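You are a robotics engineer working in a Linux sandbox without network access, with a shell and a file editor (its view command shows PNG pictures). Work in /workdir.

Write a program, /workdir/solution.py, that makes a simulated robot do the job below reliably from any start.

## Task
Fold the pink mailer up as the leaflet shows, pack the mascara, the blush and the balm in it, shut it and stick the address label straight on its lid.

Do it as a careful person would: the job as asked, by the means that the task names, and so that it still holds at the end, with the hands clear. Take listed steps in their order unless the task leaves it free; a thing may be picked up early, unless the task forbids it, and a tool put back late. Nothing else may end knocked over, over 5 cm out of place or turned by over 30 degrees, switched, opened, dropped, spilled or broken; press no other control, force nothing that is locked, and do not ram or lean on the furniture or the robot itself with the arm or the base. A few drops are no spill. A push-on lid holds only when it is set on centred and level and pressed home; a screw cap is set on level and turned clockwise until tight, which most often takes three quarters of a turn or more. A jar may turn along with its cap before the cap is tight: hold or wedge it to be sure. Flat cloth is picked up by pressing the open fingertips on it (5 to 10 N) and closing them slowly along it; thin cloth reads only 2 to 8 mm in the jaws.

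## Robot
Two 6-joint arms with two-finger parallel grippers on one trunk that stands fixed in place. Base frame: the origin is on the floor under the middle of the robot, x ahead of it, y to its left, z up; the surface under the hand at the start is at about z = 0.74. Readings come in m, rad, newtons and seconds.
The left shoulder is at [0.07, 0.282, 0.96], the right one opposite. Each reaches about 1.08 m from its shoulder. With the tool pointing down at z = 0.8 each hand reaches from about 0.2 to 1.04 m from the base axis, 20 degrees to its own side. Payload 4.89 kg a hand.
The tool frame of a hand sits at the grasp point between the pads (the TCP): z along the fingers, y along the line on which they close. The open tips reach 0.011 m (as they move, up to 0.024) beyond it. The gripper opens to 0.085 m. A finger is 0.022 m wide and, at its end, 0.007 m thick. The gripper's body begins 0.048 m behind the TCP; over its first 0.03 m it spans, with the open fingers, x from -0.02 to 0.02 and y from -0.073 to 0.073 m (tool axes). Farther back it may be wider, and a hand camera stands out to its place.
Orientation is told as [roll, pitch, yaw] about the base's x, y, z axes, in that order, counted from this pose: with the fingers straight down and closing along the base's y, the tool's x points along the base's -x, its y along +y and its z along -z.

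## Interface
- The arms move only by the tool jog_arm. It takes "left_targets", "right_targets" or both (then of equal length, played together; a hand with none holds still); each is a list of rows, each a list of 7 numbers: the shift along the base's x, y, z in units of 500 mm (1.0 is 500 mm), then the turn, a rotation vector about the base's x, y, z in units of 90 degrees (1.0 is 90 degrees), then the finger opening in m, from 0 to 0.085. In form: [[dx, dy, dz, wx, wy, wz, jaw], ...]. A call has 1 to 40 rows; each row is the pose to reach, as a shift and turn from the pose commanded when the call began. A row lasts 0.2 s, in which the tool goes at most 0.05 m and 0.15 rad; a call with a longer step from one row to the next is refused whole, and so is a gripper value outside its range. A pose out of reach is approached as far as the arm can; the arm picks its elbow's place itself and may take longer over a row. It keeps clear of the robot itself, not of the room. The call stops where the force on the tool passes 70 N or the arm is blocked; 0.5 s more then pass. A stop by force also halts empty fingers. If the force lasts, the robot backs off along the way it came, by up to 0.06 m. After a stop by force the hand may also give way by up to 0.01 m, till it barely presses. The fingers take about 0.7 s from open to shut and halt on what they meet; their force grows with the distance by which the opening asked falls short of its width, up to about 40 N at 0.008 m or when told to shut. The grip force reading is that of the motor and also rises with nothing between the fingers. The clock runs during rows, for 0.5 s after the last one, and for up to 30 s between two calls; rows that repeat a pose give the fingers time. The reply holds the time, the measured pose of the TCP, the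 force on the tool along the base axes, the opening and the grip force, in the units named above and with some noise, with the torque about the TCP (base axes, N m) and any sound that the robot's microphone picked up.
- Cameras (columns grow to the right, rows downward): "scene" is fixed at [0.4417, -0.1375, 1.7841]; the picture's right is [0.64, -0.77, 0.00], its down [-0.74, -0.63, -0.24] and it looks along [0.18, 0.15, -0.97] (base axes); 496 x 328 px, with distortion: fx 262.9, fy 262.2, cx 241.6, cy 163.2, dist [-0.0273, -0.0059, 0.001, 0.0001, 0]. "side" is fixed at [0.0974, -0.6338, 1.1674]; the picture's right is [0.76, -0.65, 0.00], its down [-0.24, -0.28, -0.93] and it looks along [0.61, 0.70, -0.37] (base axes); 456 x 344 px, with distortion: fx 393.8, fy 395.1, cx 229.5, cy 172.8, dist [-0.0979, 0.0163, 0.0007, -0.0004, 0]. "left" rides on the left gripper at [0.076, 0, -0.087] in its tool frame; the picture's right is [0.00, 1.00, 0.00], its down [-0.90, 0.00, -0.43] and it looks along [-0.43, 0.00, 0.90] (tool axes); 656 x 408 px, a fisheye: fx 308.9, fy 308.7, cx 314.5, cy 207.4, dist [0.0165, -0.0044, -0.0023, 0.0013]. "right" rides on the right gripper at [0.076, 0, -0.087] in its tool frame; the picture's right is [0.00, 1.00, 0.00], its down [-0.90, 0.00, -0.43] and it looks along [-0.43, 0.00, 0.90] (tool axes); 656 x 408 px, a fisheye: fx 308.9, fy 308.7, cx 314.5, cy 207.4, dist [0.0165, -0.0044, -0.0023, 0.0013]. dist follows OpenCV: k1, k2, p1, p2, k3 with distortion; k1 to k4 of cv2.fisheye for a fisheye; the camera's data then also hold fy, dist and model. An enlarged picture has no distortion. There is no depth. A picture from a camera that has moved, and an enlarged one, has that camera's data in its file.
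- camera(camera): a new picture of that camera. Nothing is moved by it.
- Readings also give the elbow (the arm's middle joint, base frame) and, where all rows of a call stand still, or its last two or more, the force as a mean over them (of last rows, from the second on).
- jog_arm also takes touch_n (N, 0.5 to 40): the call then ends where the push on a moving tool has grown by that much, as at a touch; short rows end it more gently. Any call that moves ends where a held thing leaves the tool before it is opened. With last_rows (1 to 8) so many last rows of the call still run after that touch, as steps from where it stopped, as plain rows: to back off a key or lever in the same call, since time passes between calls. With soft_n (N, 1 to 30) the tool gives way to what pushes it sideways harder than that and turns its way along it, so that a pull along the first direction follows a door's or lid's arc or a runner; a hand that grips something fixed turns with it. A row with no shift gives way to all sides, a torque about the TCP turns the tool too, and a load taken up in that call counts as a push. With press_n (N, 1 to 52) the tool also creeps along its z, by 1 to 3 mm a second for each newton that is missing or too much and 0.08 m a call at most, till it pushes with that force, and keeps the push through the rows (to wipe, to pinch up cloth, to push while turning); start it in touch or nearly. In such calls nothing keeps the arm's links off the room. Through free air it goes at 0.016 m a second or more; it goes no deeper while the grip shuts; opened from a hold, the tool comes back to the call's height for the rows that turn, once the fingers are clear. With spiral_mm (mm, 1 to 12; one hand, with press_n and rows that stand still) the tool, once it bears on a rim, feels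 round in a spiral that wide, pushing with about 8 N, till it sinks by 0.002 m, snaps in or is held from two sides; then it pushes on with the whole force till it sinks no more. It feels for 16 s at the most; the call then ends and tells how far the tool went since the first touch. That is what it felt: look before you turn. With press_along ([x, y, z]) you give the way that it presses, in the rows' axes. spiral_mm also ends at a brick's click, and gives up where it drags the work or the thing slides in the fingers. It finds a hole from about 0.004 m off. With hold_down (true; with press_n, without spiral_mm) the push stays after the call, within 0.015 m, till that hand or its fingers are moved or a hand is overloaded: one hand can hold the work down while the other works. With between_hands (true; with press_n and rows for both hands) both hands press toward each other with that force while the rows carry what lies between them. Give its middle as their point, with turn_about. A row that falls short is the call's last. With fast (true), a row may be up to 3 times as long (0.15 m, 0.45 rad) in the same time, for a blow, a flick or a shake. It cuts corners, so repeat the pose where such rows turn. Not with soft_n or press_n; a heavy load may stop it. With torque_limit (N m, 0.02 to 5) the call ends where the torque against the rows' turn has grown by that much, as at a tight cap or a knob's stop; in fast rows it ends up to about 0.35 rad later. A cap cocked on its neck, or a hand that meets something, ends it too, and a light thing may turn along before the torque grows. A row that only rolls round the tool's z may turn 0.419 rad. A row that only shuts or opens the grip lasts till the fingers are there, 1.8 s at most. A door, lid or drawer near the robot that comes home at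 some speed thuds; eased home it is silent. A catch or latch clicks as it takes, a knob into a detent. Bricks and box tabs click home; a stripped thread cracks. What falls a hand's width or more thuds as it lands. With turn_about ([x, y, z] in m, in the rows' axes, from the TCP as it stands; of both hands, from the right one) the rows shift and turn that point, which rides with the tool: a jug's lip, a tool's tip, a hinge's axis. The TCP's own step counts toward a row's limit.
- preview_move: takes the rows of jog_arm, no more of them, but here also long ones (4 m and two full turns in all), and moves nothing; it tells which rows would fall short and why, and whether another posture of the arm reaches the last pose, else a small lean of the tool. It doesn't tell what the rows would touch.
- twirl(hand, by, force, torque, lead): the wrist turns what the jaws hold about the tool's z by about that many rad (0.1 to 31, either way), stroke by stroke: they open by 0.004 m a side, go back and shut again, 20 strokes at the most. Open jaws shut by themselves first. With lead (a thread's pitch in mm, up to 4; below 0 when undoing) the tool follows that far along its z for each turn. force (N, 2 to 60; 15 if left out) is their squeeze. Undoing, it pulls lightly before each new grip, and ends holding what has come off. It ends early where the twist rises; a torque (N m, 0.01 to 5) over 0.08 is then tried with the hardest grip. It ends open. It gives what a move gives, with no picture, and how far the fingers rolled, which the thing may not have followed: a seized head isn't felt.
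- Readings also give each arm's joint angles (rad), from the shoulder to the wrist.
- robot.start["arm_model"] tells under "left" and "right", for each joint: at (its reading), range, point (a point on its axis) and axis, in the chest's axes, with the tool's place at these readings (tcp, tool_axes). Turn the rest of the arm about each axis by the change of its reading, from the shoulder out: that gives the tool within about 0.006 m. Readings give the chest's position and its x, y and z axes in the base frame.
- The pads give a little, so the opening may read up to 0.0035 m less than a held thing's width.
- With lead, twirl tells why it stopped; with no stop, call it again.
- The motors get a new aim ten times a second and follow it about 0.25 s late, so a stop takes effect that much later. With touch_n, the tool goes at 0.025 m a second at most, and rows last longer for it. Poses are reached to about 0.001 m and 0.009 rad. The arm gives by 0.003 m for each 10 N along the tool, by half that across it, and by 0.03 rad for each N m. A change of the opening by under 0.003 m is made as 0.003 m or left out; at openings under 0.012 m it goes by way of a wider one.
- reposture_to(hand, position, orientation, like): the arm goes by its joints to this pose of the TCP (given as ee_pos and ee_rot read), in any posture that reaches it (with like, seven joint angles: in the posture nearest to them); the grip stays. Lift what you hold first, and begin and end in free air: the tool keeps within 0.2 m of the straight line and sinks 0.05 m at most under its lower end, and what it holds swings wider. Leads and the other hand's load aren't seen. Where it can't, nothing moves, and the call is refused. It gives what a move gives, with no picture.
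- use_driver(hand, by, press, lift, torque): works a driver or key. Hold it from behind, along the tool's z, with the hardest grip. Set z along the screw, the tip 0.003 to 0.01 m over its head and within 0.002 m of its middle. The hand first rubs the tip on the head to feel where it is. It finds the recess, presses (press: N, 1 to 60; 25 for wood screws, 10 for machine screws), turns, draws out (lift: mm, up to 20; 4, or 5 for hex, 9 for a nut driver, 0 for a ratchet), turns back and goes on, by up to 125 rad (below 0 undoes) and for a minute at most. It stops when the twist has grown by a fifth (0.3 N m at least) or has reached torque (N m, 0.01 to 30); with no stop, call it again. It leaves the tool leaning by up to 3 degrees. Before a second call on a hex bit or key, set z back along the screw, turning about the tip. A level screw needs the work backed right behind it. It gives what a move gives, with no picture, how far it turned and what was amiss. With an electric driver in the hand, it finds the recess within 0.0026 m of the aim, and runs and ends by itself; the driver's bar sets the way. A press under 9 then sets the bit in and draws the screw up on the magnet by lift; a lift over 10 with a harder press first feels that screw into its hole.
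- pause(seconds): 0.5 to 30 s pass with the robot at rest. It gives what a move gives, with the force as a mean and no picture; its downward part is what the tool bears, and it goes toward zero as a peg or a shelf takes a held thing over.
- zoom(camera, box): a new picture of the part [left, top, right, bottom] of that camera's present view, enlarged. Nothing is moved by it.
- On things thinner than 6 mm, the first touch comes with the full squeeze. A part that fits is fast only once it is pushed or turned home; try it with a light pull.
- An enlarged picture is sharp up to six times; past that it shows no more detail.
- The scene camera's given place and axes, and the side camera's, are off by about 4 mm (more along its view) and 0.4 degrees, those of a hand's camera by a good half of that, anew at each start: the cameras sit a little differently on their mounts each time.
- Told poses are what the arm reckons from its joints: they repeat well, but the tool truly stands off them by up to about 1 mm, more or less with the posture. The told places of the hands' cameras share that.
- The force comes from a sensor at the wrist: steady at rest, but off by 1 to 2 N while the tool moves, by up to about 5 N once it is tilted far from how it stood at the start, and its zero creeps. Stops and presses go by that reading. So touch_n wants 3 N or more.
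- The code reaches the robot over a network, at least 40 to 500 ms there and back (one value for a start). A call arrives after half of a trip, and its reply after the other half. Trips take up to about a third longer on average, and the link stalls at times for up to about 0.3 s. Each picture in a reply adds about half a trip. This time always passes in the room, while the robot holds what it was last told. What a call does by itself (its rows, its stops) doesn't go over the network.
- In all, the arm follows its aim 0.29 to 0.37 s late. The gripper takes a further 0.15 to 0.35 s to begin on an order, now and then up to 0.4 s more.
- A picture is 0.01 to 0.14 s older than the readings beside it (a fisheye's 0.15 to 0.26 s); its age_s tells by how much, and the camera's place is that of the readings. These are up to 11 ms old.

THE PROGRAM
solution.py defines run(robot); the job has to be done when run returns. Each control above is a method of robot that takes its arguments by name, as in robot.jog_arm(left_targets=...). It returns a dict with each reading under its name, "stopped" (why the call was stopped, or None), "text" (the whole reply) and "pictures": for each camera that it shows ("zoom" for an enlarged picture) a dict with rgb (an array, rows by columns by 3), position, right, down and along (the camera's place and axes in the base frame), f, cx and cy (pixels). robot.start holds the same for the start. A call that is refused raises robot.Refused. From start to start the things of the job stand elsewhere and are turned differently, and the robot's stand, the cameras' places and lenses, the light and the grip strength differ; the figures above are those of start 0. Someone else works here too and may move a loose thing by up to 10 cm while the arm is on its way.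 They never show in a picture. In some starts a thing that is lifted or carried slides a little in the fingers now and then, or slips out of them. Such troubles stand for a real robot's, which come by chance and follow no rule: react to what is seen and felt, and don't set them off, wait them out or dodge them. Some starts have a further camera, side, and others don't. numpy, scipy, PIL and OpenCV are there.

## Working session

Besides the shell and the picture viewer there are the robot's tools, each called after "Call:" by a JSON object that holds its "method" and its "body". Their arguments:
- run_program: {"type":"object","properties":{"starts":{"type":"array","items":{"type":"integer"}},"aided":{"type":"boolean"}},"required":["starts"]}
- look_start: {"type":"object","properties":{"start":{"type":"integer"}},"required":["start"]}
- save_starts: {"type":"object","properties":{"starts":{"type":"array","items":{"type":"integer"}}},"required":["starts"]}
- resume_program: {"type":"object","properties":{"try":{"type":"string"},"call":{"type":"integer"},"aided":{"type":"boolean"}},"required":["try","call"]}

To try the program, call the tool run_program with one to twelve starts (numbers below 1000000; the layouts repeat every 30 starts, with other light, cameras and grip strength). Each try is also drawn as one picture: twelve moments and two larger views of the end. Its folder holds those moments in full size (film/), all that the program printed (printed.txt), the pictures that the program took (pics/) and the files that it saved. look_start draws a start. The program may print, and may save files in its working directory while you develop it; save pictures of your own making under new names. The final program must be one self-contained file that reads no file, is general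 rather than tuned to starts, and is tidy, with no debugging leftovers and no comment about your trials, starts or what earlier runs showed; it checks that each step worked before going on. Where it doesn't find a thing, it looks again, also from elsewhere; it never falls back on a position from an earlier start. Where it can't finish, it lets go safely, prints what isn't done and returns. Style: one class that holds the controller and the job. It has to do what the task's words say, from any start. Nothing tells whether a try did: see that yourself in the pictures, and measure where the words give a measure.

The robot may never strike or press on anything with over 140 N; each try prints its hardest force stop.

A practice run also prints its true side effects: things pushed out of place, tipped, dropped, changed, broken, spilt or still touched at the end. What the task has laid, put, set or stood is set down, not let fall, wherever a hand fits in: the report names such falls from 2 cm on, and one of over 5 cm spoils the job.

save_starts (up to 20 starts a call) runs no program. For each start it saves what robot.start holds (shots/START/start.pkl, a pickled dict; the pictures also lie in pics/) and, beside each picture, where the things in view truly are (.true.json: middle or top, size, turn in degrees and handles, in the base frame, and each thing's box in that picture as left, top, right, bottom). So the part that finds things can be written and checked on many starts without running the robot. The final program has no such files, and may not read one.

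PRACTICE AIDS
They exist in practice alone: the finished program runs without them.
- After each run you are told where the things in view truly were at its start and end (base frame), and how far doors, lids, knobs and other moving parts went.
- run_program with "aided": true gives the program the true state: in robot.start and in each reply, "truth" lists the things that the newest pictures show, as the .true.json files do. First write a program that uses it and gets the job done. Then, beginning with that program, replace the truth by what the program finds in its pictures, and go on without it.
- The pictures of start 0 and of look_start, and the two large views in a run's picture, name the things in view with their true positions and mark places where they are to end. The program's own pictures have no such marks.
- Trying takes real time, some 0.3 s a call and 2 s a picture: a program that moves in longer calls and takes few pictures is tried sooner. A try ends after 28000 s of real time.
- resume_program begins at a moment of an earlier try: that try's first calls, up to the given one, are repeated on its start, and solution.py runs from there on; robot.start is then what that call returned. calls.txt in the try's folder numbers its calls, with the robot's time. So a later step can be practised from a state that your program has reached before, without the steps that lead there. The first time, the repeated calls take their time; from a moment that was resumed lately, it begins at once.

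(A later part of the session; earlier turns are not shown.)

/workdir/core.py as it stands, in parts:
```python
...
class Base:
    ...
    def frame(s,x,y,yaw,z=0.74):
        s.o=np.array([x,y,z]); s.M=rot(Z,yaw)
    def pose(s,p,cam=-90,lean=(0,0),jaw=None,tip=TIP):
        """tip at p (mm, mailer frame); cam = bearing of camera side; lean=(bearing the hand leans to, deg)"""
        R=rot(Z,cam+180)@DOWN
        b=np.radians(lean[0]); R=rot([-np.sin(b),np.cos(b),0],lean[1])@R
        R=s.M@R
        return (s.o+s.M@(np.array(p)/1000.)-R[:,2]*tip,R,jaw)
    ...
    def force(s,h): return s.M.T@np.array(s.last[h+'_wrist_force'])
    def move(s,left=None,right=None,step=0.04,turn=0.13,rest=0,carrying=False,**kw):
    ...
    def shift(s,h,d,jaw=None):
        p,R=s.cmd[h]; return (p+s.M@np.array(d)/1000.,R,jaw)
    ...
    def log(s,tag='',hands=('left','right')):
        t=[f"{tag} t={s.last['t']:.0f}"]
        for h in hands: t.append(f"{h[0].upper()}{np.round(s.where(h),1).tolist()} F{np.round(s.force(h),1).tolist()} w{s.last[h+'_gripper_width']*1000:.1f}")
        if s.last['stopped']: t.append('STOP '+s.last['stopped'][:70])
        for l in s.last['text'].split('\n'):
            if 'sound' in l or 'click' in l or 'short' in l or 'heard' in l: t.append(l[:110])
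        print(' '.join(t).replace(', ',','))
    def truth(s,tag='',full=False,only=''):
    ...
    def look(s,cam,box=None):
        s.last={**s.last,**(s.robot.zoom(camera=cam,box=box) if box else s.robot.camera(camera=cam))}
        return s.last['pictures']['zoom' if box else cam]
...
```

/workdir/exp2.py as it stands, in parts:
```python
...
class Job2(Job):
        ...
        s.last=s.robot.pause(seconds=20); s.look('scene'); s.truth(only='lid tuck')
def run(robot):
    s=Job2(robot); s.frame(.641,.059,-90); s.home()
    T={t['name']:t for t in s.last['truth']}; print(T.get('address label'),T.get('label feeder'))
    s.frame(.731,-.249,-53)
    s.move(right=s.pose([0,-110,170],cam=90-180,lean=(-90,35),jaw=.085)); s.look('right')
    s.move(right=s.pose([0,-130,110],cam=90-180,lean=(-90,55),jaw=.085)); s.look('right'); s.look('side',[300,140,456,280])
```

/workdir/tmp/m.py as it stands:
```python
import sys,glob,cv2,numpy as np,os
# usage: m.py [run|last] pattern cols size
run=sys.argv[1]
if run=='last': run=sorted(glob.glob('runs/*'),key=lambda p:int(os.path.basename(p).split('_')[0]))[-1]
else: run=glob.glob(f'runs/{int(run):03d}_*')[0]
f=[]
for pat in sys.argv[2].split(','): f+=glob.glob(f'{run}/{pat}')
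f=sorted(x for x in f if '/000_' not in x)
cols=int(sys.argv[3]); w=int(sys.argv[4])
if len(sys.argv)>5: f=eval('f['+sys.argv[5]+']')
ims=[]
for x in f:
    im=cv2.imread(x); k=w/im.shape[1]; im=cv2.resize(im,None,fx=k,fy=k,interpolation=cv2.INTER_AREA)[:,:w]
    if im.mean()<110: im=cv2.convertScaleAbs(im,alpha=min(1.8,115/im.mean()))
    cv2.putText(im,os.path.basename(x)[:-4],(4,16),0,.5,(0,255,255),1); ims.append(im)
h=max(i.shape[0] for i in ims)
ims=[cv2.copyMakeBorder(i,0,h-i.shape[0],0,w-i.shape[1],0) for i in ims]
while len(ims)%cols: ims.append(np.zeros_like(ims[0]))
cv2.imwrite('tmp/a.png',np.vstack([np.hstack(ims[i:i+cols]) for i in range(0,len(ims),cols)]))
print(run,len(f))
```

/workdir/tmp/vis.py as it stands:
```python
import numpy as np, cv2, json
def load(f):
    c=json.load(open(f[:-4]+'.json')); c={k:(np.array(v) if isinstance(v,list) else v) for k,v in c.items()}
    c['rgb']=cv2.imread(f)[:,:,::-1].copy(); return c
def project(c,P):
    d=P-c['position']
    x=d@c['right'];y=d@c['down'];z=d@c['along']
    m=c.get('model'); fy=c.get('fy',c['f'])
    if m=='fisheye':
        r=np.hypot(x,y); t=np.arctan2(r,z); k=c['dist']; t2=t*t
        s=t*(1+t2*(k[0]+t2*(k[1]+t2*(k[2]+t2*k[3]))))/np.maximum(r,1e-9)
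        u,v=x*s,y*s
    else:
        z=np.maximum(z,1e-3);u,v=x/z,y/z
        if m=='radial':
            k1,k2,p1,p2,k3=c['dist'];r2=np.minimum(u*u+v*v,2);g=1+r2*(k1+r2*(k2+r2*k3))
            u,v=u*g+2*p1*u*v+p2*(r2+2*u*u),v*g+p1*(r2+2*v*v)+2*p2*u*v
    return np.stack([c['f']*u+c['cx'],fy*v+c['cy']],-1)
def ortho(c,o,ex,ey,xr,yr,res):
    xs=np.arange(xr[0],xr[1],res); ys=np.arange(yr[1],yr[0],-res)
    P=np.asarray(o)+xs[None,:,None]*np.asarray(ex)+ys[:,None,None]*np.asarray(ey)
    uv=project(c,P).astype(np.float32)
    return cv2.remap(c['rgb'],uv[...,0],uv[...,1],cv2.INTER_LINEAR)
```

Call:
{"method": "resume_program", "body": {"try": "049_start0", "call": 189, "aided": true}}

```text
start 0: the program ran to its end; ended at 422 s after 17 calls; force stops 0; side effects: none; picture: runs/050_start0/film.png
truly, at the start (base frame, m): pink mailer middle [0.607, 0.121, 0.741], turned -96.0 degrees; mascara middle [0.802, 0.377, 0.749], turned -144.0 degrees; pink mailer inside top [0.611, 0.12, 0.743], turned -96.0 degrees; blush middle [0.52, 0.375, 0.748], turned -165.0 degrees; balm middle [0.535, -0.276, 0.748], turned 145.0 degrees; address label middle [0.731, -0.249, 0.815], turned -53.0 degrees; pink mailer left inner wall middle [0.629, 0.324, 0.741], turned to 0.0 degrees (shut 90.0, open 0.0); pink mailer left wall top middle [0.626, 0.29, 0.741], turned to 0.0 degrees (shut 90.0, open 0.0); pink mailer left back ear middle [0.712, 0.237, 0.741], turned to 0.0 degrees (shut 90.0, open 0.0); pink mailer left outer wall middle [0.622, 0.255, 0.741], turned to 0.0 degrees (shut 90.0, open 0.0); pink mailer right inner wall middle [0.585, -0.082, 0.741], turned to 0.0 degrees (shut 90.0, open 0.0); pink mailer right wall top middle [0.589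, -0.048, 0.741], turned to 0.0 degrees (shut 90.0, open 0.0); label feeder middle [0.759, -0.229, 0.777], turned -53.0 degrees; pink mailer left lid wing middle [0.804, 0.215, 0.741], turned to 0.0 degrees (shut 90.0, open 0.0); pink mailer right outer wall middle [0.592, -0.013, 0.741], turned to 0.0 degrees (shut 90.0, open 0.0); pink mailer left front ear middle [0.53, 0.257, 0.741], turned to -0.0 degrees (shut 90.0, open 0.0)
truly, at the end (base frame, m): pink mailer middle [0.641, 0.06, 0.741], turned -90.0 degrees; mascara middle [0.636, 0.118, 0.752], turned 179.0 degrees; pink mailer inside top [0.645, 0.059, 0.743], turned -90.0 degrees; blush middle [0.636, 0.059, 0.751], turned 179.0 degrees; balm middle [0.633, 0.002, 0.751], turned 146.0 degrees; address label middle [0.731, -0.249, 0.815], turned -53.0 degrees; pink mailer left wall top middle [0.642, 0.16, 0.805], turned to 82.3 degrees (shut 90.0, open 0.0); pink mailer left front ear middle [0.608, 0.16, 0.772], turned to 89.5 degrees (shut 90.0, open 0.0); pink mailer left outer wall middle [0.642, 0.163, 0.773], turned to 89.6 degrees (shut 90.0, open 0.0); pink mailer left lid wing middle [0.642, 0.152, 0.779], turned to 89.1 degrees (shut 90.0, open 0.0); pink mailer left inner wall middle [0.642, 0.156, 0.774], turned to 97.0 degrees (shut 90.0, open 0.0); label feeder middle [0.759, -0.229, 0.777], turned -53.0 degrees; pink mailer lid middle [0.642, 0.06, 0.802], turned to 91.0 degrees (shut 90.0, open 0.0); pink mailer front wall middle [0.579, 0.06, 0.773], turned to 89.2 degrees (shut 90.0, open 0.0); pink mailer tuck flap middle [0.582, 0.06, 0.772], turned to 88.6 degrees (shut 90.0, open 0.0); pink mailer back wall middle [0.702, 0.059, 0.773], turned to 91.2 degrees (shut 90.0, open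 0.0)
truly, parts that move: pink mailer left inner wall turns from 90 (shut) to 0 (open) degrees: 0 at the start, 0 to 97 on the way, 97 at the end; pink mailer left wall top turns from 90 (shut) to 0 (open) degrees: 0 at the start, 0 to 82.3 on the way, 82.3 at the end; pink mailer left back ear turns from 90 (shut) to 0 (open) degrees: 0 at the start, 0 to 0 on the way, 0 at the end; pink mailer left outer wall turns from 90 (shut) to 0 (open) degrees: 0 at the start, 0 to 89.6 on the way, 89.6 at the end; pink mailer right inner wall turns from 90 (shut) to 0 (open) degrees: 0 at the start, 0 to 91.2 on the way, 91.2 at the end; pink mailer right wall top turns from 90 (shut) to 0 (open) degrees: 0 at the start, 0 to 88.1 on the way, 88.1 at the end; pink mailer left lid wing turns from 90 (shut) to 0 (open) degrees: 0 at the start, 0 to 100.3 on the way, 89.1 at the end; pink mailer right outer wall turns from 90 (shut) to 0 (open) degrees: 0 at the start, 0 to 89.6 on the way, 89.6 at the end
   M643,60,-90 Tflap=103 lid=70 RLwing=88 LLwing=89
74 t=388 R[24.8,-48.5,76.6] F[1.1,0.3,1.7] w65.2
   M642,60,-90 Tflap=102 lid=71 RLwing=89 LLwing=89
80 t=389 R[24.8,-53.3,75.6] F[-0.8,0.0,3.4] w64.8
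   M641,60,-90 Tflap=100 lid=77 RLwing=89 LLwing=89
86 t=390 R[24.9,-54.5,65.6] F[-0.7,-1.0,3.2] w64.8
   M641,60,-90 Tflap=95 lid=84 RLwing=89 LLwing=89
89 t=391 R[24.7,-54.5,61.9] F[0.4,-0.5,4.0] w64.8
   M641,60,-90 Tflap=93 lid=87 RLwing=89 LLwing=89
91 t=392 R[24.6,-54.5,59.2] F[0.4,-0.4,4.3] w64.8
   M641,60,-90 Tflap=91 lid=89 RLwing=89 LLwing=89
93 t=393 R[24.8,-54.5,56.3] F[0.3,-0.5,4.3] w64.8
   M641,60,-90 Tflap=89 lid=91 RLwing=89
   M641,60,-90 LLwing=89 RLwing=89
   M641,60,-90 LLwing=89 RLwing=89
{'name': 'address label', 'centre': [0.731, -0.249, 0.815], 'size': [0.091, 0.096, 0.0], 'yaw': -53.0, 'tilt': 0, 'foot_top_z': [0.814, 0.816]} None
```

```bash
cd /workdir && python3 tmp/m.py 50 'pics/*.png' 3 450 1:
```

```text
runs/050_start0 6
```

View /workdir/tmp/a.png

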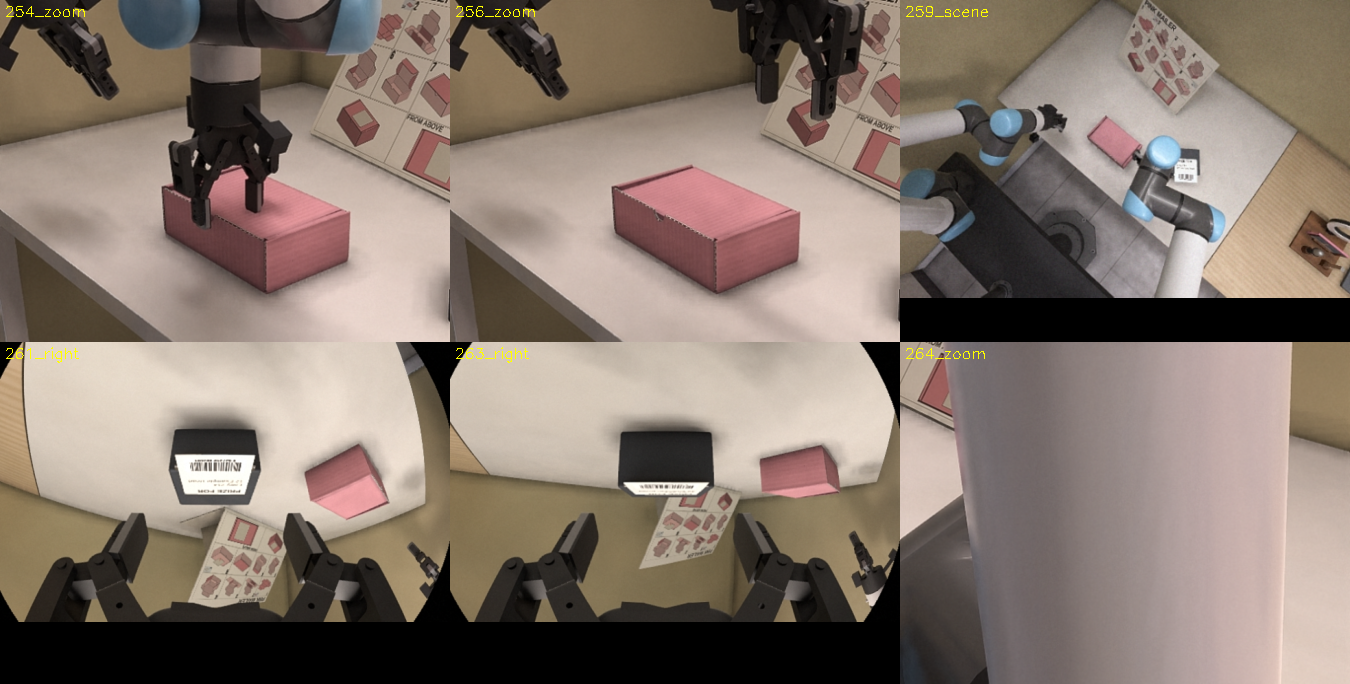

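```bash
cd /workdir
python3 - <<'EOF'
s=open('exp2.py').read()
s=s[:s.index('def run(robot)')]
s+='''    def lab(s,tag=''):
        for t in s.last['truth']:
            if t['name']=='address label': print('  ',tag,'label',np.round(s.M.T@(np.array(t['centre'])-s.o)*1000),t['yaw'],t['tilt'],t['size'],t['foot_top_z'])
def run(robot):
    s=Job2(robot); s.frame(.731,-.249,-53)
    at=lambda y,z,j=None,le=65:s.pose([0,y,z],cam=0,lean=(-90,le),jaw=j)
    s.move(left=s.pose([-190,-30,110],cam=-90,lean=(180,35),jaw=.085),right=[at(-90,130,.03,50),at(-70,75),at(-35,75)]); s.log('at',['right']); s.look('left'); s.lab()
    s.move(right=at(-35,75,0),rest=2); s.log('pinch',['right']); s.look('left'); s.lab()
    for y,z in((-45,80),(-65,90),(-95,105),(-130,140)):
        s.move(right=at(y,z),step=.008,carrying=True); s.log('pull',['right']); s.look('left'); s.lab()
    s.look('right')
'''
open('exp2.py','w').write(s)
EOF
cat core.py exp.py exp2.py > solution.py; tail -8 runs/050_start0/calls.txt | tr '\n' ';'
```

```text
199 396.9 s zoom;200 417.6 s pause;201 417.7 s camera;202 419.9 s jog_arm;203 420.0 s camera;204 421.4 s jog_arm;205 421.5 s camera;206 421.6 s zoom;
```

Call:
{"method": "resume_program", "body": {"try": "050_start0", "call": 201, "aided": true}}

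```text
start 0: the program ran to its end; ended at 434 s after 13 calls; force stops 0; side effects: gv label is still touched; picture: runs/051_start0/film.png
truly, at the start (base frame, m): pink mailer middle [0.607, 0.121, 0.741], turned -96.0 degrees; mascara middle [0.802, 0.377, 0.749], turned -144.0 degrees; pink mailer inside top [0.611, 0.12, 0.743], turned -96.0 degrees; blush middle [0.52, 0.375, 0.748], turned -165.0 degrees; balm middle [0.535, -0.276, 0.748], turned 145.0 degrees; address label middle [0.731, -0.249, 0.815], turned -53.0 degrees; pink mailer left inner wall middle [0.629, 0.324, 0.741], turned to 0.0 degrees (shut 90.0, open 0.0); pink mailer left wall top middle [0.626, 0.29, 0.741], turned to 0.0 degrees (shut 90.0, open 0.0); pink mailer left back ear middle [0.712, 0.237, 0.741], turned to 0.0 degrees (shut 90.0, open 0.0); pink mailer left outer wall middle [0.622, 0.255, 0.741], turned to 0.0 degrees (shut 90.0, open 0.0); pink mailer right inner wall middle [0.585, -0.082, 0.741], turned to 0.0 degrees (shut 90.0, open 0.0); pink mailer right wall top middle [0.589, -0.048, 0.741], turned to 0.0 degrees (shut 90.0, open 0.0); label feeder middle [0.759, -0.229, 0.777], turned -53.0 degrees; pink mailer left lid wing middle [0.804, 0.215, 0.741], turned to 0.0 degrees (shut 90.0, open 0.0); pink mailer right outer wall middle [0.592, -0.013, 0.741], turned to 0.0 degrees (shut 90.0, open 0.0); pink mailer left front ear middle [0.53, 0.257, 0.741], turned to -0.0 degrees (shut 90.0, open 0.0)
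truly, at the end (base frame, m): blush middle [0.636, 0.059, 0.751], turned 179.0 degrees; address label middle [0.652, -0.308, 0.859], turned -53.0 degrees; pink mailer right wall top middle [0.64, -0.041, 0.805], turned to 88.1 degrees (shut 90.0, open 0.0); pink mailer right outer wall middle [0.64, -0.044, 0.773], turned to 89.6 degrees (shut 90.0, open 0.0); pink mailer right lid wing middle [0.641, -0.033, 0.779], turned to 89.0 degrees (shut 90.0, open 0.0); pink mailer lid middle [0.642, 0.06, 0.802], turned to 91.0 degrees (shut 90.0, open 0.0); pink mailer front wall middle [0.579, 0.06, 0.773], turned to 89.2 degrees (shut 90.0, open 0.0); pink mailer tuck flap middle [0.582, 0.06, 0.772], turned to 88.6 degrees (shut 90.0, open 0.0); label feeder middle [0.759, -0.229, 0.777], turned -53.0 degrees; pink mailer back wall middle [0.702, 0.059, 0.773], turned to 91.2 degrees (shut 90.0, open 0.0); pink mailer left wall top middle [0.642, 0.16, 0.805], turned to 82.3 degrees (shut 90.0, open 0.0); pink mailer left inner wall middle [0.642, 0.156, 0.774], turned to 97.0 degrees (shut 90.0, open 0.0); pink mailer left outer wall middle [0.642, 0.163, 0.773], turned to 89.6 degrees (shut 90.0, open 0.0)
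truly, parts that move: pink mailer left inner wall turns from 90 (shut) to 0 (open) degrees: 0 at the start, 0 to 97 on the way, 97 at the end; pink mailer left wall top turns from 90 (shut) to 0 (open) degrees: 0 at the start, 0 to 82.3 on the way, 82.3 at the end; pink mailer left back ear turns from 90 (shut) to 0 (open) degrees: 0 at the start, 0 to 0 on the way, 0 at the end; pink mailer left outer wall turns from 90 (shut) to 0 (open) degrees: 0 at the start, 0 to 89.6 on the way, 89.6 at the end; pink mailer right inner wall turns from 90 (shut) to 0 (open) degrees: 0 at the start, 0 to 91.2 on the way, 91.2 at the end; pink mailer right wall top turns from 90 (shut) to 0 (open) degrees: 0 at the start, 0 to 88.1 on the way, 88.1 at the end; pink mailer left lid wing turns from 90 (shut) to 0 (open) degrees: 0 at the start, 0 to 89.1 on the way, 89.1 at the end; pink mailer right outer wall turns from 90 (shut) to 0 (open) degrees: 0 at the start, 0 to 89.6 on the way, 89.6 at the end
at t=424 R[0.1,-35.9,75.1] F[-0.1,-1.4,-1.9] w29.5
    label [ 0.  0. 75.] -53.0 0 [0.091, 0.096, 0.0] [0.814, 0.816]
pinch t=426 R[0.3,-34.8,80.5] F[-0.7,3.4,10.5] w1.5
    label [ 0.  0. 80.] -53.0 0 [0.091, 0.096, 0.0] [0.815, 0.825]
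pull t=428 R[0.4,-45.6,79.9] F[-0.2,-1.7,-1.7] w0.4
    label [  1. -29. 100.] -53.0 69 [0.091, 0.096, 0.0] [0.81, 0.871]
pull t=430 R[-0.1,-65.1,90.4] F[-0.2,-1.0,-2.0] w0.4
    label [ -0. -27.  85.] -53.0 9 [0.091, 0.096, 0.0] [0.815, 0.834]
pull t=431 R[0.2,-95.5,105.7] F[-0.4,-0.7,-2.1] w0.4
    label [  0. -59.  92.] -53.0 21 [0.091, 0.096, 0.0] [0.815, 0.85]
pull t=434 R[-0.3,-130.8,140.7] F[-0.5,-0.8,-2.1] w0.4
    label [ -0. -99. 119.] -53.0 34 [0.091, 0.096, 0.0] [0.834, 0.885]
```

```bash
cd /workdir && python3 - <<'EOF'
import sys; sys.path.insert(0,'tmp')
from vis import *
import glob
ims=[]
for f in sorted(glob.glob('runs/051_start0/pics/*.png'))[1:]:
    c=load(f); u=project(c,np.array([.70,-.27,.83])).astype(int); print(f,u)
    im=c['rgb'][:,:,::-1]
    if 'left' in f:
        im=cv2.warpAffine(im,np.array([[3.,0,-3*u[0]+220],[0,3,-3*u[1]+170]]),(440,340),flags=cv2.INTER_CUBIC)
    else: im=cv2.resize(im,(440,340))
    ims.append(im)
while len(ims)%3: ims.append(ims[0]*0)
cv2.imwrite('tmp/a.png',np.vstack([np.hstack(ims[i:i+3]) for i in range(0,len(ims),3)]))
EOF
```

```text
runs/051_start0/pics/263_left.png [151 161]
runs/051_start0/pics/265_left.png [151 161]
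runs/051_start0/pics/267_left.png [151 161]
runs/051_start0/pics/269_left.png [151 161]
runs/051_start0/pics/271_left.png [151 161]
runs/051_start0/pics/273_left.png [151 161]
runs/051_start0/pics/274_right.png [324 178]
```

View /workdir/tmp/a.png

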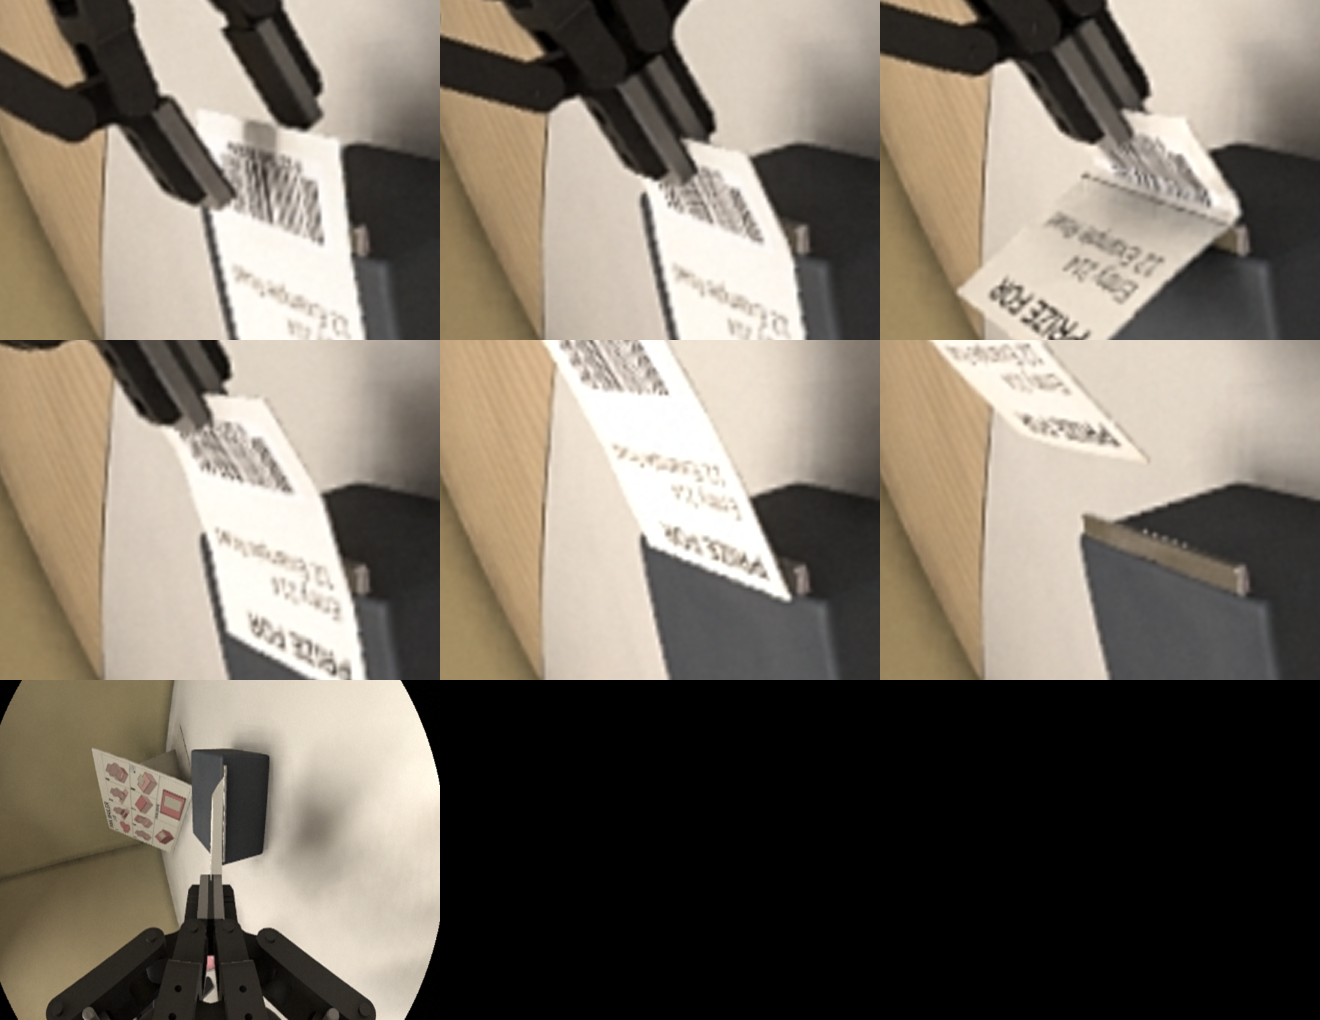

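```bash
cd /workdir && python3 - <<'EOF'
s=open('exp2.py').read()
s=s[:s.index('def run(robot)')]
s+='''def run(robot):
    s=Job2(robot); s.frame(.731,-.249,-53)
    at=lambda y,z,j=None,le=65:s.pose([0,y,z],cam=0,lean=(-90,le),jaw=j)
    s.move(right=[at(-90,130,.03,50),at(-70,80),at(-35,80)]); s.log('at',['right'])
    s.move(right=at(-35,80,0),rest=2); s.log('pinch',['right']); s.look('side'); s.lab()
    for y,z in((-38,88),(-45,105),(-65,150)):
        s.move(right=at(y,z),step=.008,carrying=True); s.log('pull',['right']); s.look('scene'); s.lab()
    s.frame(.641,.06,-90)
    pr=lambda x,y,z:s.pose([x,y,z],cam=180,lean=(140,25),jaw=0)
    s.move(right=[at(-25,150),at(-22,118)],left=s.pose([-150,20,110],cam=180,lean=(180,30),jaw=0),carrying=True); s.look('left'); s.lab()
    for y,z in((-25,105),(-31,90),(-34,76)):
        s.move(right=at(y,z),step=.008,carrying=True); s.log('lay',['right']); s.look('left'); s.lab()
    s.move(left=[pr(-60,35,100),pr(0,35,85),pr(0,35,74)]); s.move(left=pr(0,35,58),step=.004,touch_n=6); s.log('press'); s.look('side'); s.lab(); s.truth(only='lid')
    s.move(right=at(-31,82,.013),rest=2); s.log('open'); s.look('scene');s.lab()
    s.move(right=at(-60,82),step=.006); s.log('out'); s.look('right'); s.lab()
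    s.move(right=[at(-100,110),s.pose([190,-40,200])]); s.look('side',[100,80,300,250]); s.lab(); s.truth(only='lid')
'''
open('exp2.py','w').write(s)
EOF
cat core.py exp.py exp2.py > solution.py
```

```text
(no output)
```

Call:
{"method": "resume_program", "body": {"try": "050_start0", "call": 201, "aided": true}}

```text
start 0: the program ran to its end; ended at 450 s after 26 calls; force stops 0; side effects: gv label is still touched; picture: runs/052_start0/film.png
truly, at the start (base frame, m): pink mailer middle [0.607, 0.121, 0.741], turned -96.0 degrees; mascara middle [0.802, 0.377, 0.749], turned -144.0 degrees; pink mailer inside top [0.611, 0.12, 0.743], turned -96.0 degrees; blush middle [0.52, 0.375, 0.748], turned -165.0 degrees; balm middle [0.535, -0.276, 0.748], turned 145.0 degrees; address label middle [0.731, -0.249, 0.815], turned -53.0 degrees; pink mailer left inner wall middle [0.629, 0.324, 0.741], turned to 0.0 degrees (shut 90.0, open 0.0); pink mailer left wall top middle [0.626, 0.29, 0.741], turned to 0.0 degrees (shut 90.0, open 0.0); pink mailer left back ear middle [0.712, 0.237, 0.741], turned to 0.0 degrees (shut 90.0, open 0.0); pink mailer left outer wall middle [0.622, 0.255, 0.741], turned to 0.0 degrees (shut 90.0, open 0.0); pink mailer right inner wall middle [0.585, -0.082, 0.741], turned to 0.0 degrees (shut 90.0, open 0.0); pink mailer right wall top middle [0.589, -0.048, 0.741], turned to 0.0 degrees (shut 90.0, open 0.0); label feeder middle [0.759, -0.229, 0.777], turned -53.0 degrees; pink mailer left lid wing middle [0.804, 0.215, 0.741], turned to 0.0 degrees (shut 90.0, open 0.0); pink mailer right outer wall middle [0.592, -0.013, 0.741], turned to 0.0 degrees (shut 90.0, open 0.0); pink mailer left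 front ear middle [0.53, 0.257, 0.741], turned to -0.0 degrees (shut 90.0, open 0.0)
truly, at the end (base frame, m): address label middle [0.641, 0.059, 0.804], turned -90.0 degrees; pink mailer lid middle [0.641, 0.059, 0.802], turned to 91.1 degrees (shut 90.0, open 0.0); pink mailer back wall middle [0.701, 0.059, 0.773], turned to 91.1 degrees (shut 90.0, open 0.0); pink mailer left wall top middle [0.641, 0.159, 0.805], turned to 82.3 degrees (shut 90.0, open 0.0); pink mailer left inner wall middle [0.641, 0.156, 0.774], turned to 97.0 degrees (shut 90.0, open 0.0); pink mailer tuck flap middle [0.582, 0.06, 0.772], turned to 88.5 degrees (shut 90.0, open 0.0); pink mailer left outer wall middle [0.641, 0.163, 0.773], turned to 89.6 degrees (shut 90.0, open 0.0); pink mailer front wall middle [0.579, 0.06, 0.773], turned to 89.3 degrees (shut 90.0, open 0.0); pink mailer right wall top middle [0.64, -0.041, 0.805], turned to 88.1 degrees (shut 90.0, open 0.0); pink mailer right lid wing middle [0.64, -0.033, 0.779], turned to 89.0 degrees (shut 90.0, open 0.0); pink mailer right outer wall middle [0.64, -0.044, 0.773], turned to 89.6 degrees (shut 90.0, open 0.0); label feeder middle [0.759, -0.229, 0.777], turned -53.0 degrees; leaflet middle [1.059, 0.126, 0.873], turned -100.0 degrees
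truly, parts that move: pink mailer left inner wall turns from 90 (shut) to 0 (open) degrees: 0 at the start, 0 to 97 on the way, 97 at the end; pink mailer left wall top turns from 90 (shut) to 0 (open) degrees: 0 at the start, 0 to 82.3 on the way, 82.3 at the end; pink mailer left back ear turns from 90 (shut) to 0 (open) degrees: 0 at the start, 0 to 0 on the way, 0 at the end; pink mailer left outer wall turns from 90 (shut) to 0 (open) degrees: 0 at the start, 0 to 89.6 on the way, 89.6 at the end; pink mailer right inner wall turns from 90 (shut) to 0 (open) degrees: 0 at the start, 0 to 91.2 on the way, 91.2 at the end; pink mailer right wall top turns from 90 (shut) to 0 (open) degrees: 0 at the start, 0 to 88.1 on the way, 88.1 at the end; pink mailer left lid wing turns from 90 (shut) to 0 (open) degrees: 0 at the start, 0 to 89.1 on the way, 89.1 at the end; pink mailer right outer wall turns from 90 (shut) to 0 (open) degrees: 0 at the start, 0 to 89.6 on the way, 89.6 at the end
at t=423 R[-0.2,-35.2,80.2] F[-0.2,-1.4,-2.1] w29.5
pinch t=425 R[-0.4,-34.1,82.7] F[0.1,1.1,4.0] w0.4
    label [ 1.  1. 82.] -53.0 0 [0.091, 0.096, 0.0] [0.815, 0.828]
pull t=426 R[0.1,-38.6,87.6] F[-0.8,-1.1,-2.1] w0.4
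    label [ 1. -4. 84.] -53.0 8 [0.091, 0.096, 0.0] [0.815, 0.834]
pull t=428 R[0.3,-45.2,104.7] F[-0.8,-1.2,-2.5] w0.4
    label [  1. -12.  93.] -53.0 22 [0.091, 0.096, 0.0] [0.815, 0.851]
pull t=430 R[0.2,-65.1,149.5] F[-0.1,-1.0,-2.3] w0.4
    label [  1. -37. 130.] -53.0 33 [0.091, 0.096, 0.0] [0.844, 0.895]
    label [ 1.  8. 97.] -90.0 33 [0.091, 0.096, 0.0] [0.812, 0.863]
lay t=435 R[-0.0,-25.4,104.9] F[1.9,-2.0,-1.8] w0.4
    label [ 1.  7. 88.] -90.0 29 [0.091, 0.096, 0.0] [0.806, 0.85]
lay t=437 R[-0.3,-31.4,90.1] F[2.0,-1.7,-2.1] w0.4
    label [ 1.  3. 80.] -90.0 17 [0.091, 0.096, 0.0] [0.806, 0.835]
lay t=438 R[0.0,-34.2,76.3] F[2.0,-1.4,-2.2] w0.4
    label [ 1.  2. 73.] -90.0 2 [0.091, 0.096, 0.0] [0.805, 0.821]
press t=442 L[-1.2,35.4,69.9] F[-0.7,-0.4,1.1] w0.0 R[0.2,-34.3,76.2] F[2.3,-1.3,-2.1] w0.4 STOP stopped in row 4 (left hand): the force on the tool changed by as much
    label [ 1.  2. 73.] -90.0 6 [0.091, 0.096, 0.0] [0.804, 0.821]
   lid=91 RLwing=89
open t=444 L[-1.2,35.2,69.9] F[-0.8,-1.3,0.8] w0.0 R[0.2,-31.2,82.2] F[1.6,-1.9,-2.3] w12.7
    label [ 1.  3. 73.] -90.0 2 [0.091, 0.096, 0.0] [0.803, 0.822]
out t=446 L[-1.1,35.3,69.9] F[-0.6,-0.7,0.7] w0.0 R[0.3,-60.0,82.8] F[1.5,-1.5,-2.4] w12.7
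    label [ 1. -0. 64.] -90.0 2 [0.091, 0.096, 0.0] [0.802, 0.806]
    label [ 1. -0. 64.] -90.0 2 [0.091, 0.096, 0.0] [0.802, 0.806]
   M641,59,-90 lid=91 RLwing=89
```

```bash
cd /workdir
python3 tmp/m.py 52 'pics/*.png' 4 340 3:
```

```text
runs/052_start0 10
```

View /workdir/tmp/a.png

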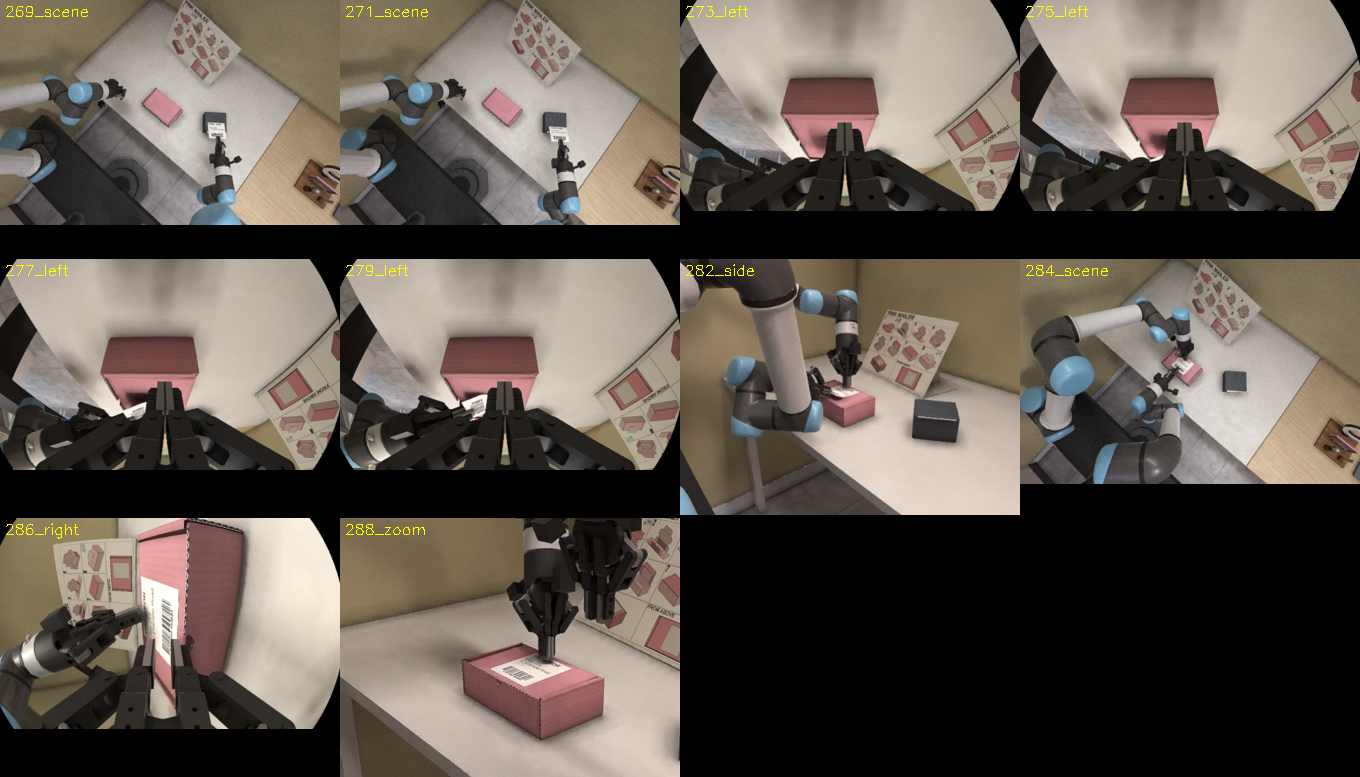

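```bash
cd /workdir && python3 - <<'EOF'
s=open('exp2.py').read()
s=s[:s.index('def run(robot)')]
s+='''def run(robot):
    s=Job2(robot); s.frame(.641,.06,-90)
    pr=lambda x,y,z:s.pose([x,y,z],cam=-90,jaw=0)
    s.move(left=[s.shift('left',[0,0,15]),pr(0,40,85)],right=s.pose([260,-60,200]))
    for y in (40,10,-20,-38):
        s.move(left=[pr(0,y,78),pr(0,y,70)])
        for z in (65,62,59,56,53,50):
            s.move(left=pr(0,y,z),step=.003); s.log(f'{y} {z}',['left']); s.truth(only='lid tuck')
            if s.force('left')[2]>11: break
        s.move(left=pr(0,y,78)); s.truth(only='lid tuck'); s.lab()
    s.move(left=s.pose([-230,-40,200])); s.look('side',[100,80,300,250]); s.lab(); s.truth(only='lid')
    s.look('scene',[160,100,270,200])
'''
open('exp2.py','w').write(s)
EOF
cat core.py exp.py exp2.py > solution.py; tail -1 runs/052_start0/calls.txt
```

```text
227 450.1 s zoom
```

Call:
{"method": "resume_program", "body": {"try": "052_start0", "call": 227, "aided": true}}

```text
start 0: the program ran to its end; ended at 481 s after 25 calls; force stops 0; side effects: none; picture: runs/053_start0/film.png
truly, at the start (base frame, m): pink mailer middle [0.607, 0.121, 0.741], turned -96.0 degrees; mascara middle [0.802, 0.377, 0.749], turned -144.0 degrees; pink mailer inside top [0.611, 0.12, 0.743], turned -96.0 degrees; blush middle [0.52, 0.375, 0.748], turned -165.0 degrees; balm middle [0.535, -0.276, 0.748], turned 145.0 degrees; address label middle [0.731, -0.249, 0.815], turned -53.0 degrees; pink mailer left inner wall middle [0.629, 0.324, 0.741], turned to 0.0 degrees (shut 90.0, open 0.0); pink mailer left wall top middle [0.626, 0.29, 0.741], turned to 0.0 degrees (shut 90.0, open 0.0); pink mailer left back ear middle [0.712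, 0.237, 0.741], turned to 0.0 degrees (shut 90.0, open 0.0); pink mailer left outer wall middle [0.622, 0.255, 0.741], turned to 0.0 degrees (shut 90.0, open 0.0); pink mailer right inner wall middle [0.585, -0.082, 0.741], turned to 0.0 degrees (shut 90.0, open 0.0); pink mailer right wall top middle [0.589, -0.048, 0.741], turned to 0.0 degrees (shut 90.0, open 0.0); label feeder middle [0.759, -0.229, 0.777], turned -53.0 degrees; pink mailer left lid wing middle [0.804, 0.215, 0.741], turned to 0.0 degrees (shut 90.0, open 0.0); pink mailer right outer wall middle [0.592, -0.013, 0.741], turned to 0.0 degrees (shut 90.0, open 0.0); pink mailer left front ear middle [0.53, 0.257, 0.741], turned to -0.0 degrees (shut 90.0, open 0.0)
truly, at the end (base frame, m): pink mailer middle [0.641, 0.059, 0.741], turned -90.0 degrees; address label middle [0.642, 0.059, 0.804], turned -90.0 degrees; pink mailer left wall top middle [0.642, 0.159, 0.805], turned to 82.3 degrees (shut 90.0, open 0.0); pink mailer left outer wall middle [0.642, 0.163, 0.773], turned to 89.6 degrees (shut 90.0, open 0.0); pink mailer right wall top middle [0.641, -0.041, 0.805], turned to 88.1 degrees (shut 90.0, open 0.0); pink mailer left lid wing middle [0.642, 0.151, 0.779], turned to 89.0 degrees (shut 90.0, open 0.0); pink mailer left inner wall middle [0.642, 0.155, 0.774], turned to 97.0 degrees (shut 90.0, open 0.0); pink mailer right outer wall middle [0.641, -0.045, 0.773], turned to 89.6 degrees (shut 90.0, open 0.0); pink mailer right lid wing middle [0.641, -0.033, 0.779], turned to 89.0 degrees (shut 90.0, open 0.0); pink mailer right inner wall middle [0.641, -0.037, 0.774], turned to 91.2 degrees (shut 90.0, open 0.0); label feeder middle [0.759, -0.229, 0.777], turned -53.0 degrees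; pink mailer lid middle [0.642, 0.059, 0.802], turned to 91.5 degrees (shut 90.0, open 0.0); pink mailer front wall middle [0.579, 0.059, 0.773], turned to 89.3 degrees (shut 90.0, open 0.0); pink mailer tuck flap middle [0.582, 0.059, 0.772], turned to 88.1 degrees (shut 90.0, open 0.0); pink mailer back wall middle [0.702, 0.059, 0.773], turned to 90.7 degrees (shut 90.0, open 0.0)
truly, parts that move: pink mailer left inner wall turns from 90 (shut) to 0 (open) degrees: 0 at the start, 0 to 97 on the way, 97 at the end; pink mailer left wall top turns from 90 (shut) to 0 (open) degrees: 0 at the start, 0 to 82.3 on the way, 82.3 at the end; pink mailer left back ear turns from 90 (shut) to 0 (open) degrees: 0 at the start, 0 to 0 on the way, 0 at the end; pink mailer left outer wall turns from 90 (shut) to 0 (open) degrees: 0 at the start, 0 to 89.6 on the way, 89.6 at the end; pink mailer right inner wall turns from 90 (shut) to 0 (open) degrees: 0 at the start, 0 to 91.2 on the way, 91.2 at the end; pink mailer right wall top turns from 90 (shut) to 0 (open) degrees: 0 at the start, 0 to 88.1 on the way, 88.1 at the end; pink mailer left lid wing turns from 90 (shut) to 0 (open) degrees: 0 at the start, 0 to 89.1 on the way, 89 at the end; pink mailer right outer wall turns from 90 (shut) to 0 (open) degrees: 0 at the start, 0 to 89.6 on the way, 89.6 at the end
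40 65 t=456 L[0.2,40.0,66.1] F[0.3,-0.5,2.8] w0.0
   lid=91 LLwing=89 RLwing=89 Tflap=88
40 62 t=457 L[0.2,40.1,66.0] F[-0.7,-2.4,9.2] w0.0
   lid=91 LLwing=89 RLwing=89 Tflap=88
40 59 t=458 L[0.2,40.4,65.9] F[-1.4,-3.6,15.0] w0.0
   lid=91 LLwing=89 RLwing=89 Tflap=88
   lid=92 RLwing=89 LLwing=89 Tflap=88
    label [ 1.  1. 64.] -90.0 2 [0.091, 0.096, 0.0] [0.802, 0.806]
10 65 t=462 L[-0.1,9.7,65.6] F[0.2,-0.2,0.5] w0.0
   lid=92 Tflap=88 LLwing=89 RLwing=89
10 62 t=464 L[-0.1,9.9,65.0] F[-0.3,-1.0,5.1] w0.0
   lid=92 Tflap=88 LLwing=89 RLwing=89
10 59 t=465 L[-0.2,10.0,64.8] F[-1.3,-3.2,11.3] w0.0
   lid=92 Tflap=88 LLwing=89 RLwing=89
   lid=92 Tflap=88 LLwing=89 RLwing=89
    label [ 1.  1. 64.] -90.0 2 [0.091, 0.096, 0.0] [0.802, 0.806]
-20 65 t=469 L[-0.6,-19.7,66.3] F[0.3,-0.1,0.3] w0.0
   lid=92 Tflap=88 LLwing=89 RLwing=89
-20 62 t=470 L[-0.6,-20.1,63.8] F[0.2,-0.6,1.5] w0.0
   lid=92 Tflap=88 LLwing=89 RLwing=89
-20 59 t=471 L[-0.3,-19.7,63.6] F[-2.3,-4.0,11.5] w0.0
   lid=92 Tflap=88 LLwing=89 RLwing=89
   lid=92 Tflap=88 LLwing=89 RLwing=89
    label [ 1.  1. 64.] -90.0 2 [0.091, 0.096, 0.0] [0.802, 0.806]
-38 65 t=474 L[0.0,-37.9,64.9] F[0.6,-0.0,0.3] w0.0
   lid=92 Tflap=88 LLwing=89 RLwing=89
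-38 62 t=475 L[0.3,-37.9,63.0] F[0.4,-0.7,3.0] w0.0
   lid=92 Tflap=88 LLwing=89 RLwing=89
-38 59 t=476 L[0.3,-37.9,62.9] F[-0.7,-2.6,9.2] w0.0
   lid=92 Tflap=88 LLwing=89 RLwing=89
-38 56 t=477 L[0.3,-37.9,62.8] F[-1.4,-4.7,16.0] w0.0
   lid=92 Tflap=88 LLwing=89 RLwing=89
   lid=92 Tflap=88 LLwing=89 RLwing=89
    label [ 1.  1. 64.] -90.0 2 [0.091, 0.096, 0.0] [0.802, 0.806]
    label [ 1.  1. 64.] -90.0 2 [0.091, 0.096, 0.0] [0.802, 0.806]
   LLwing=89 RLwing=89 lid=92
```

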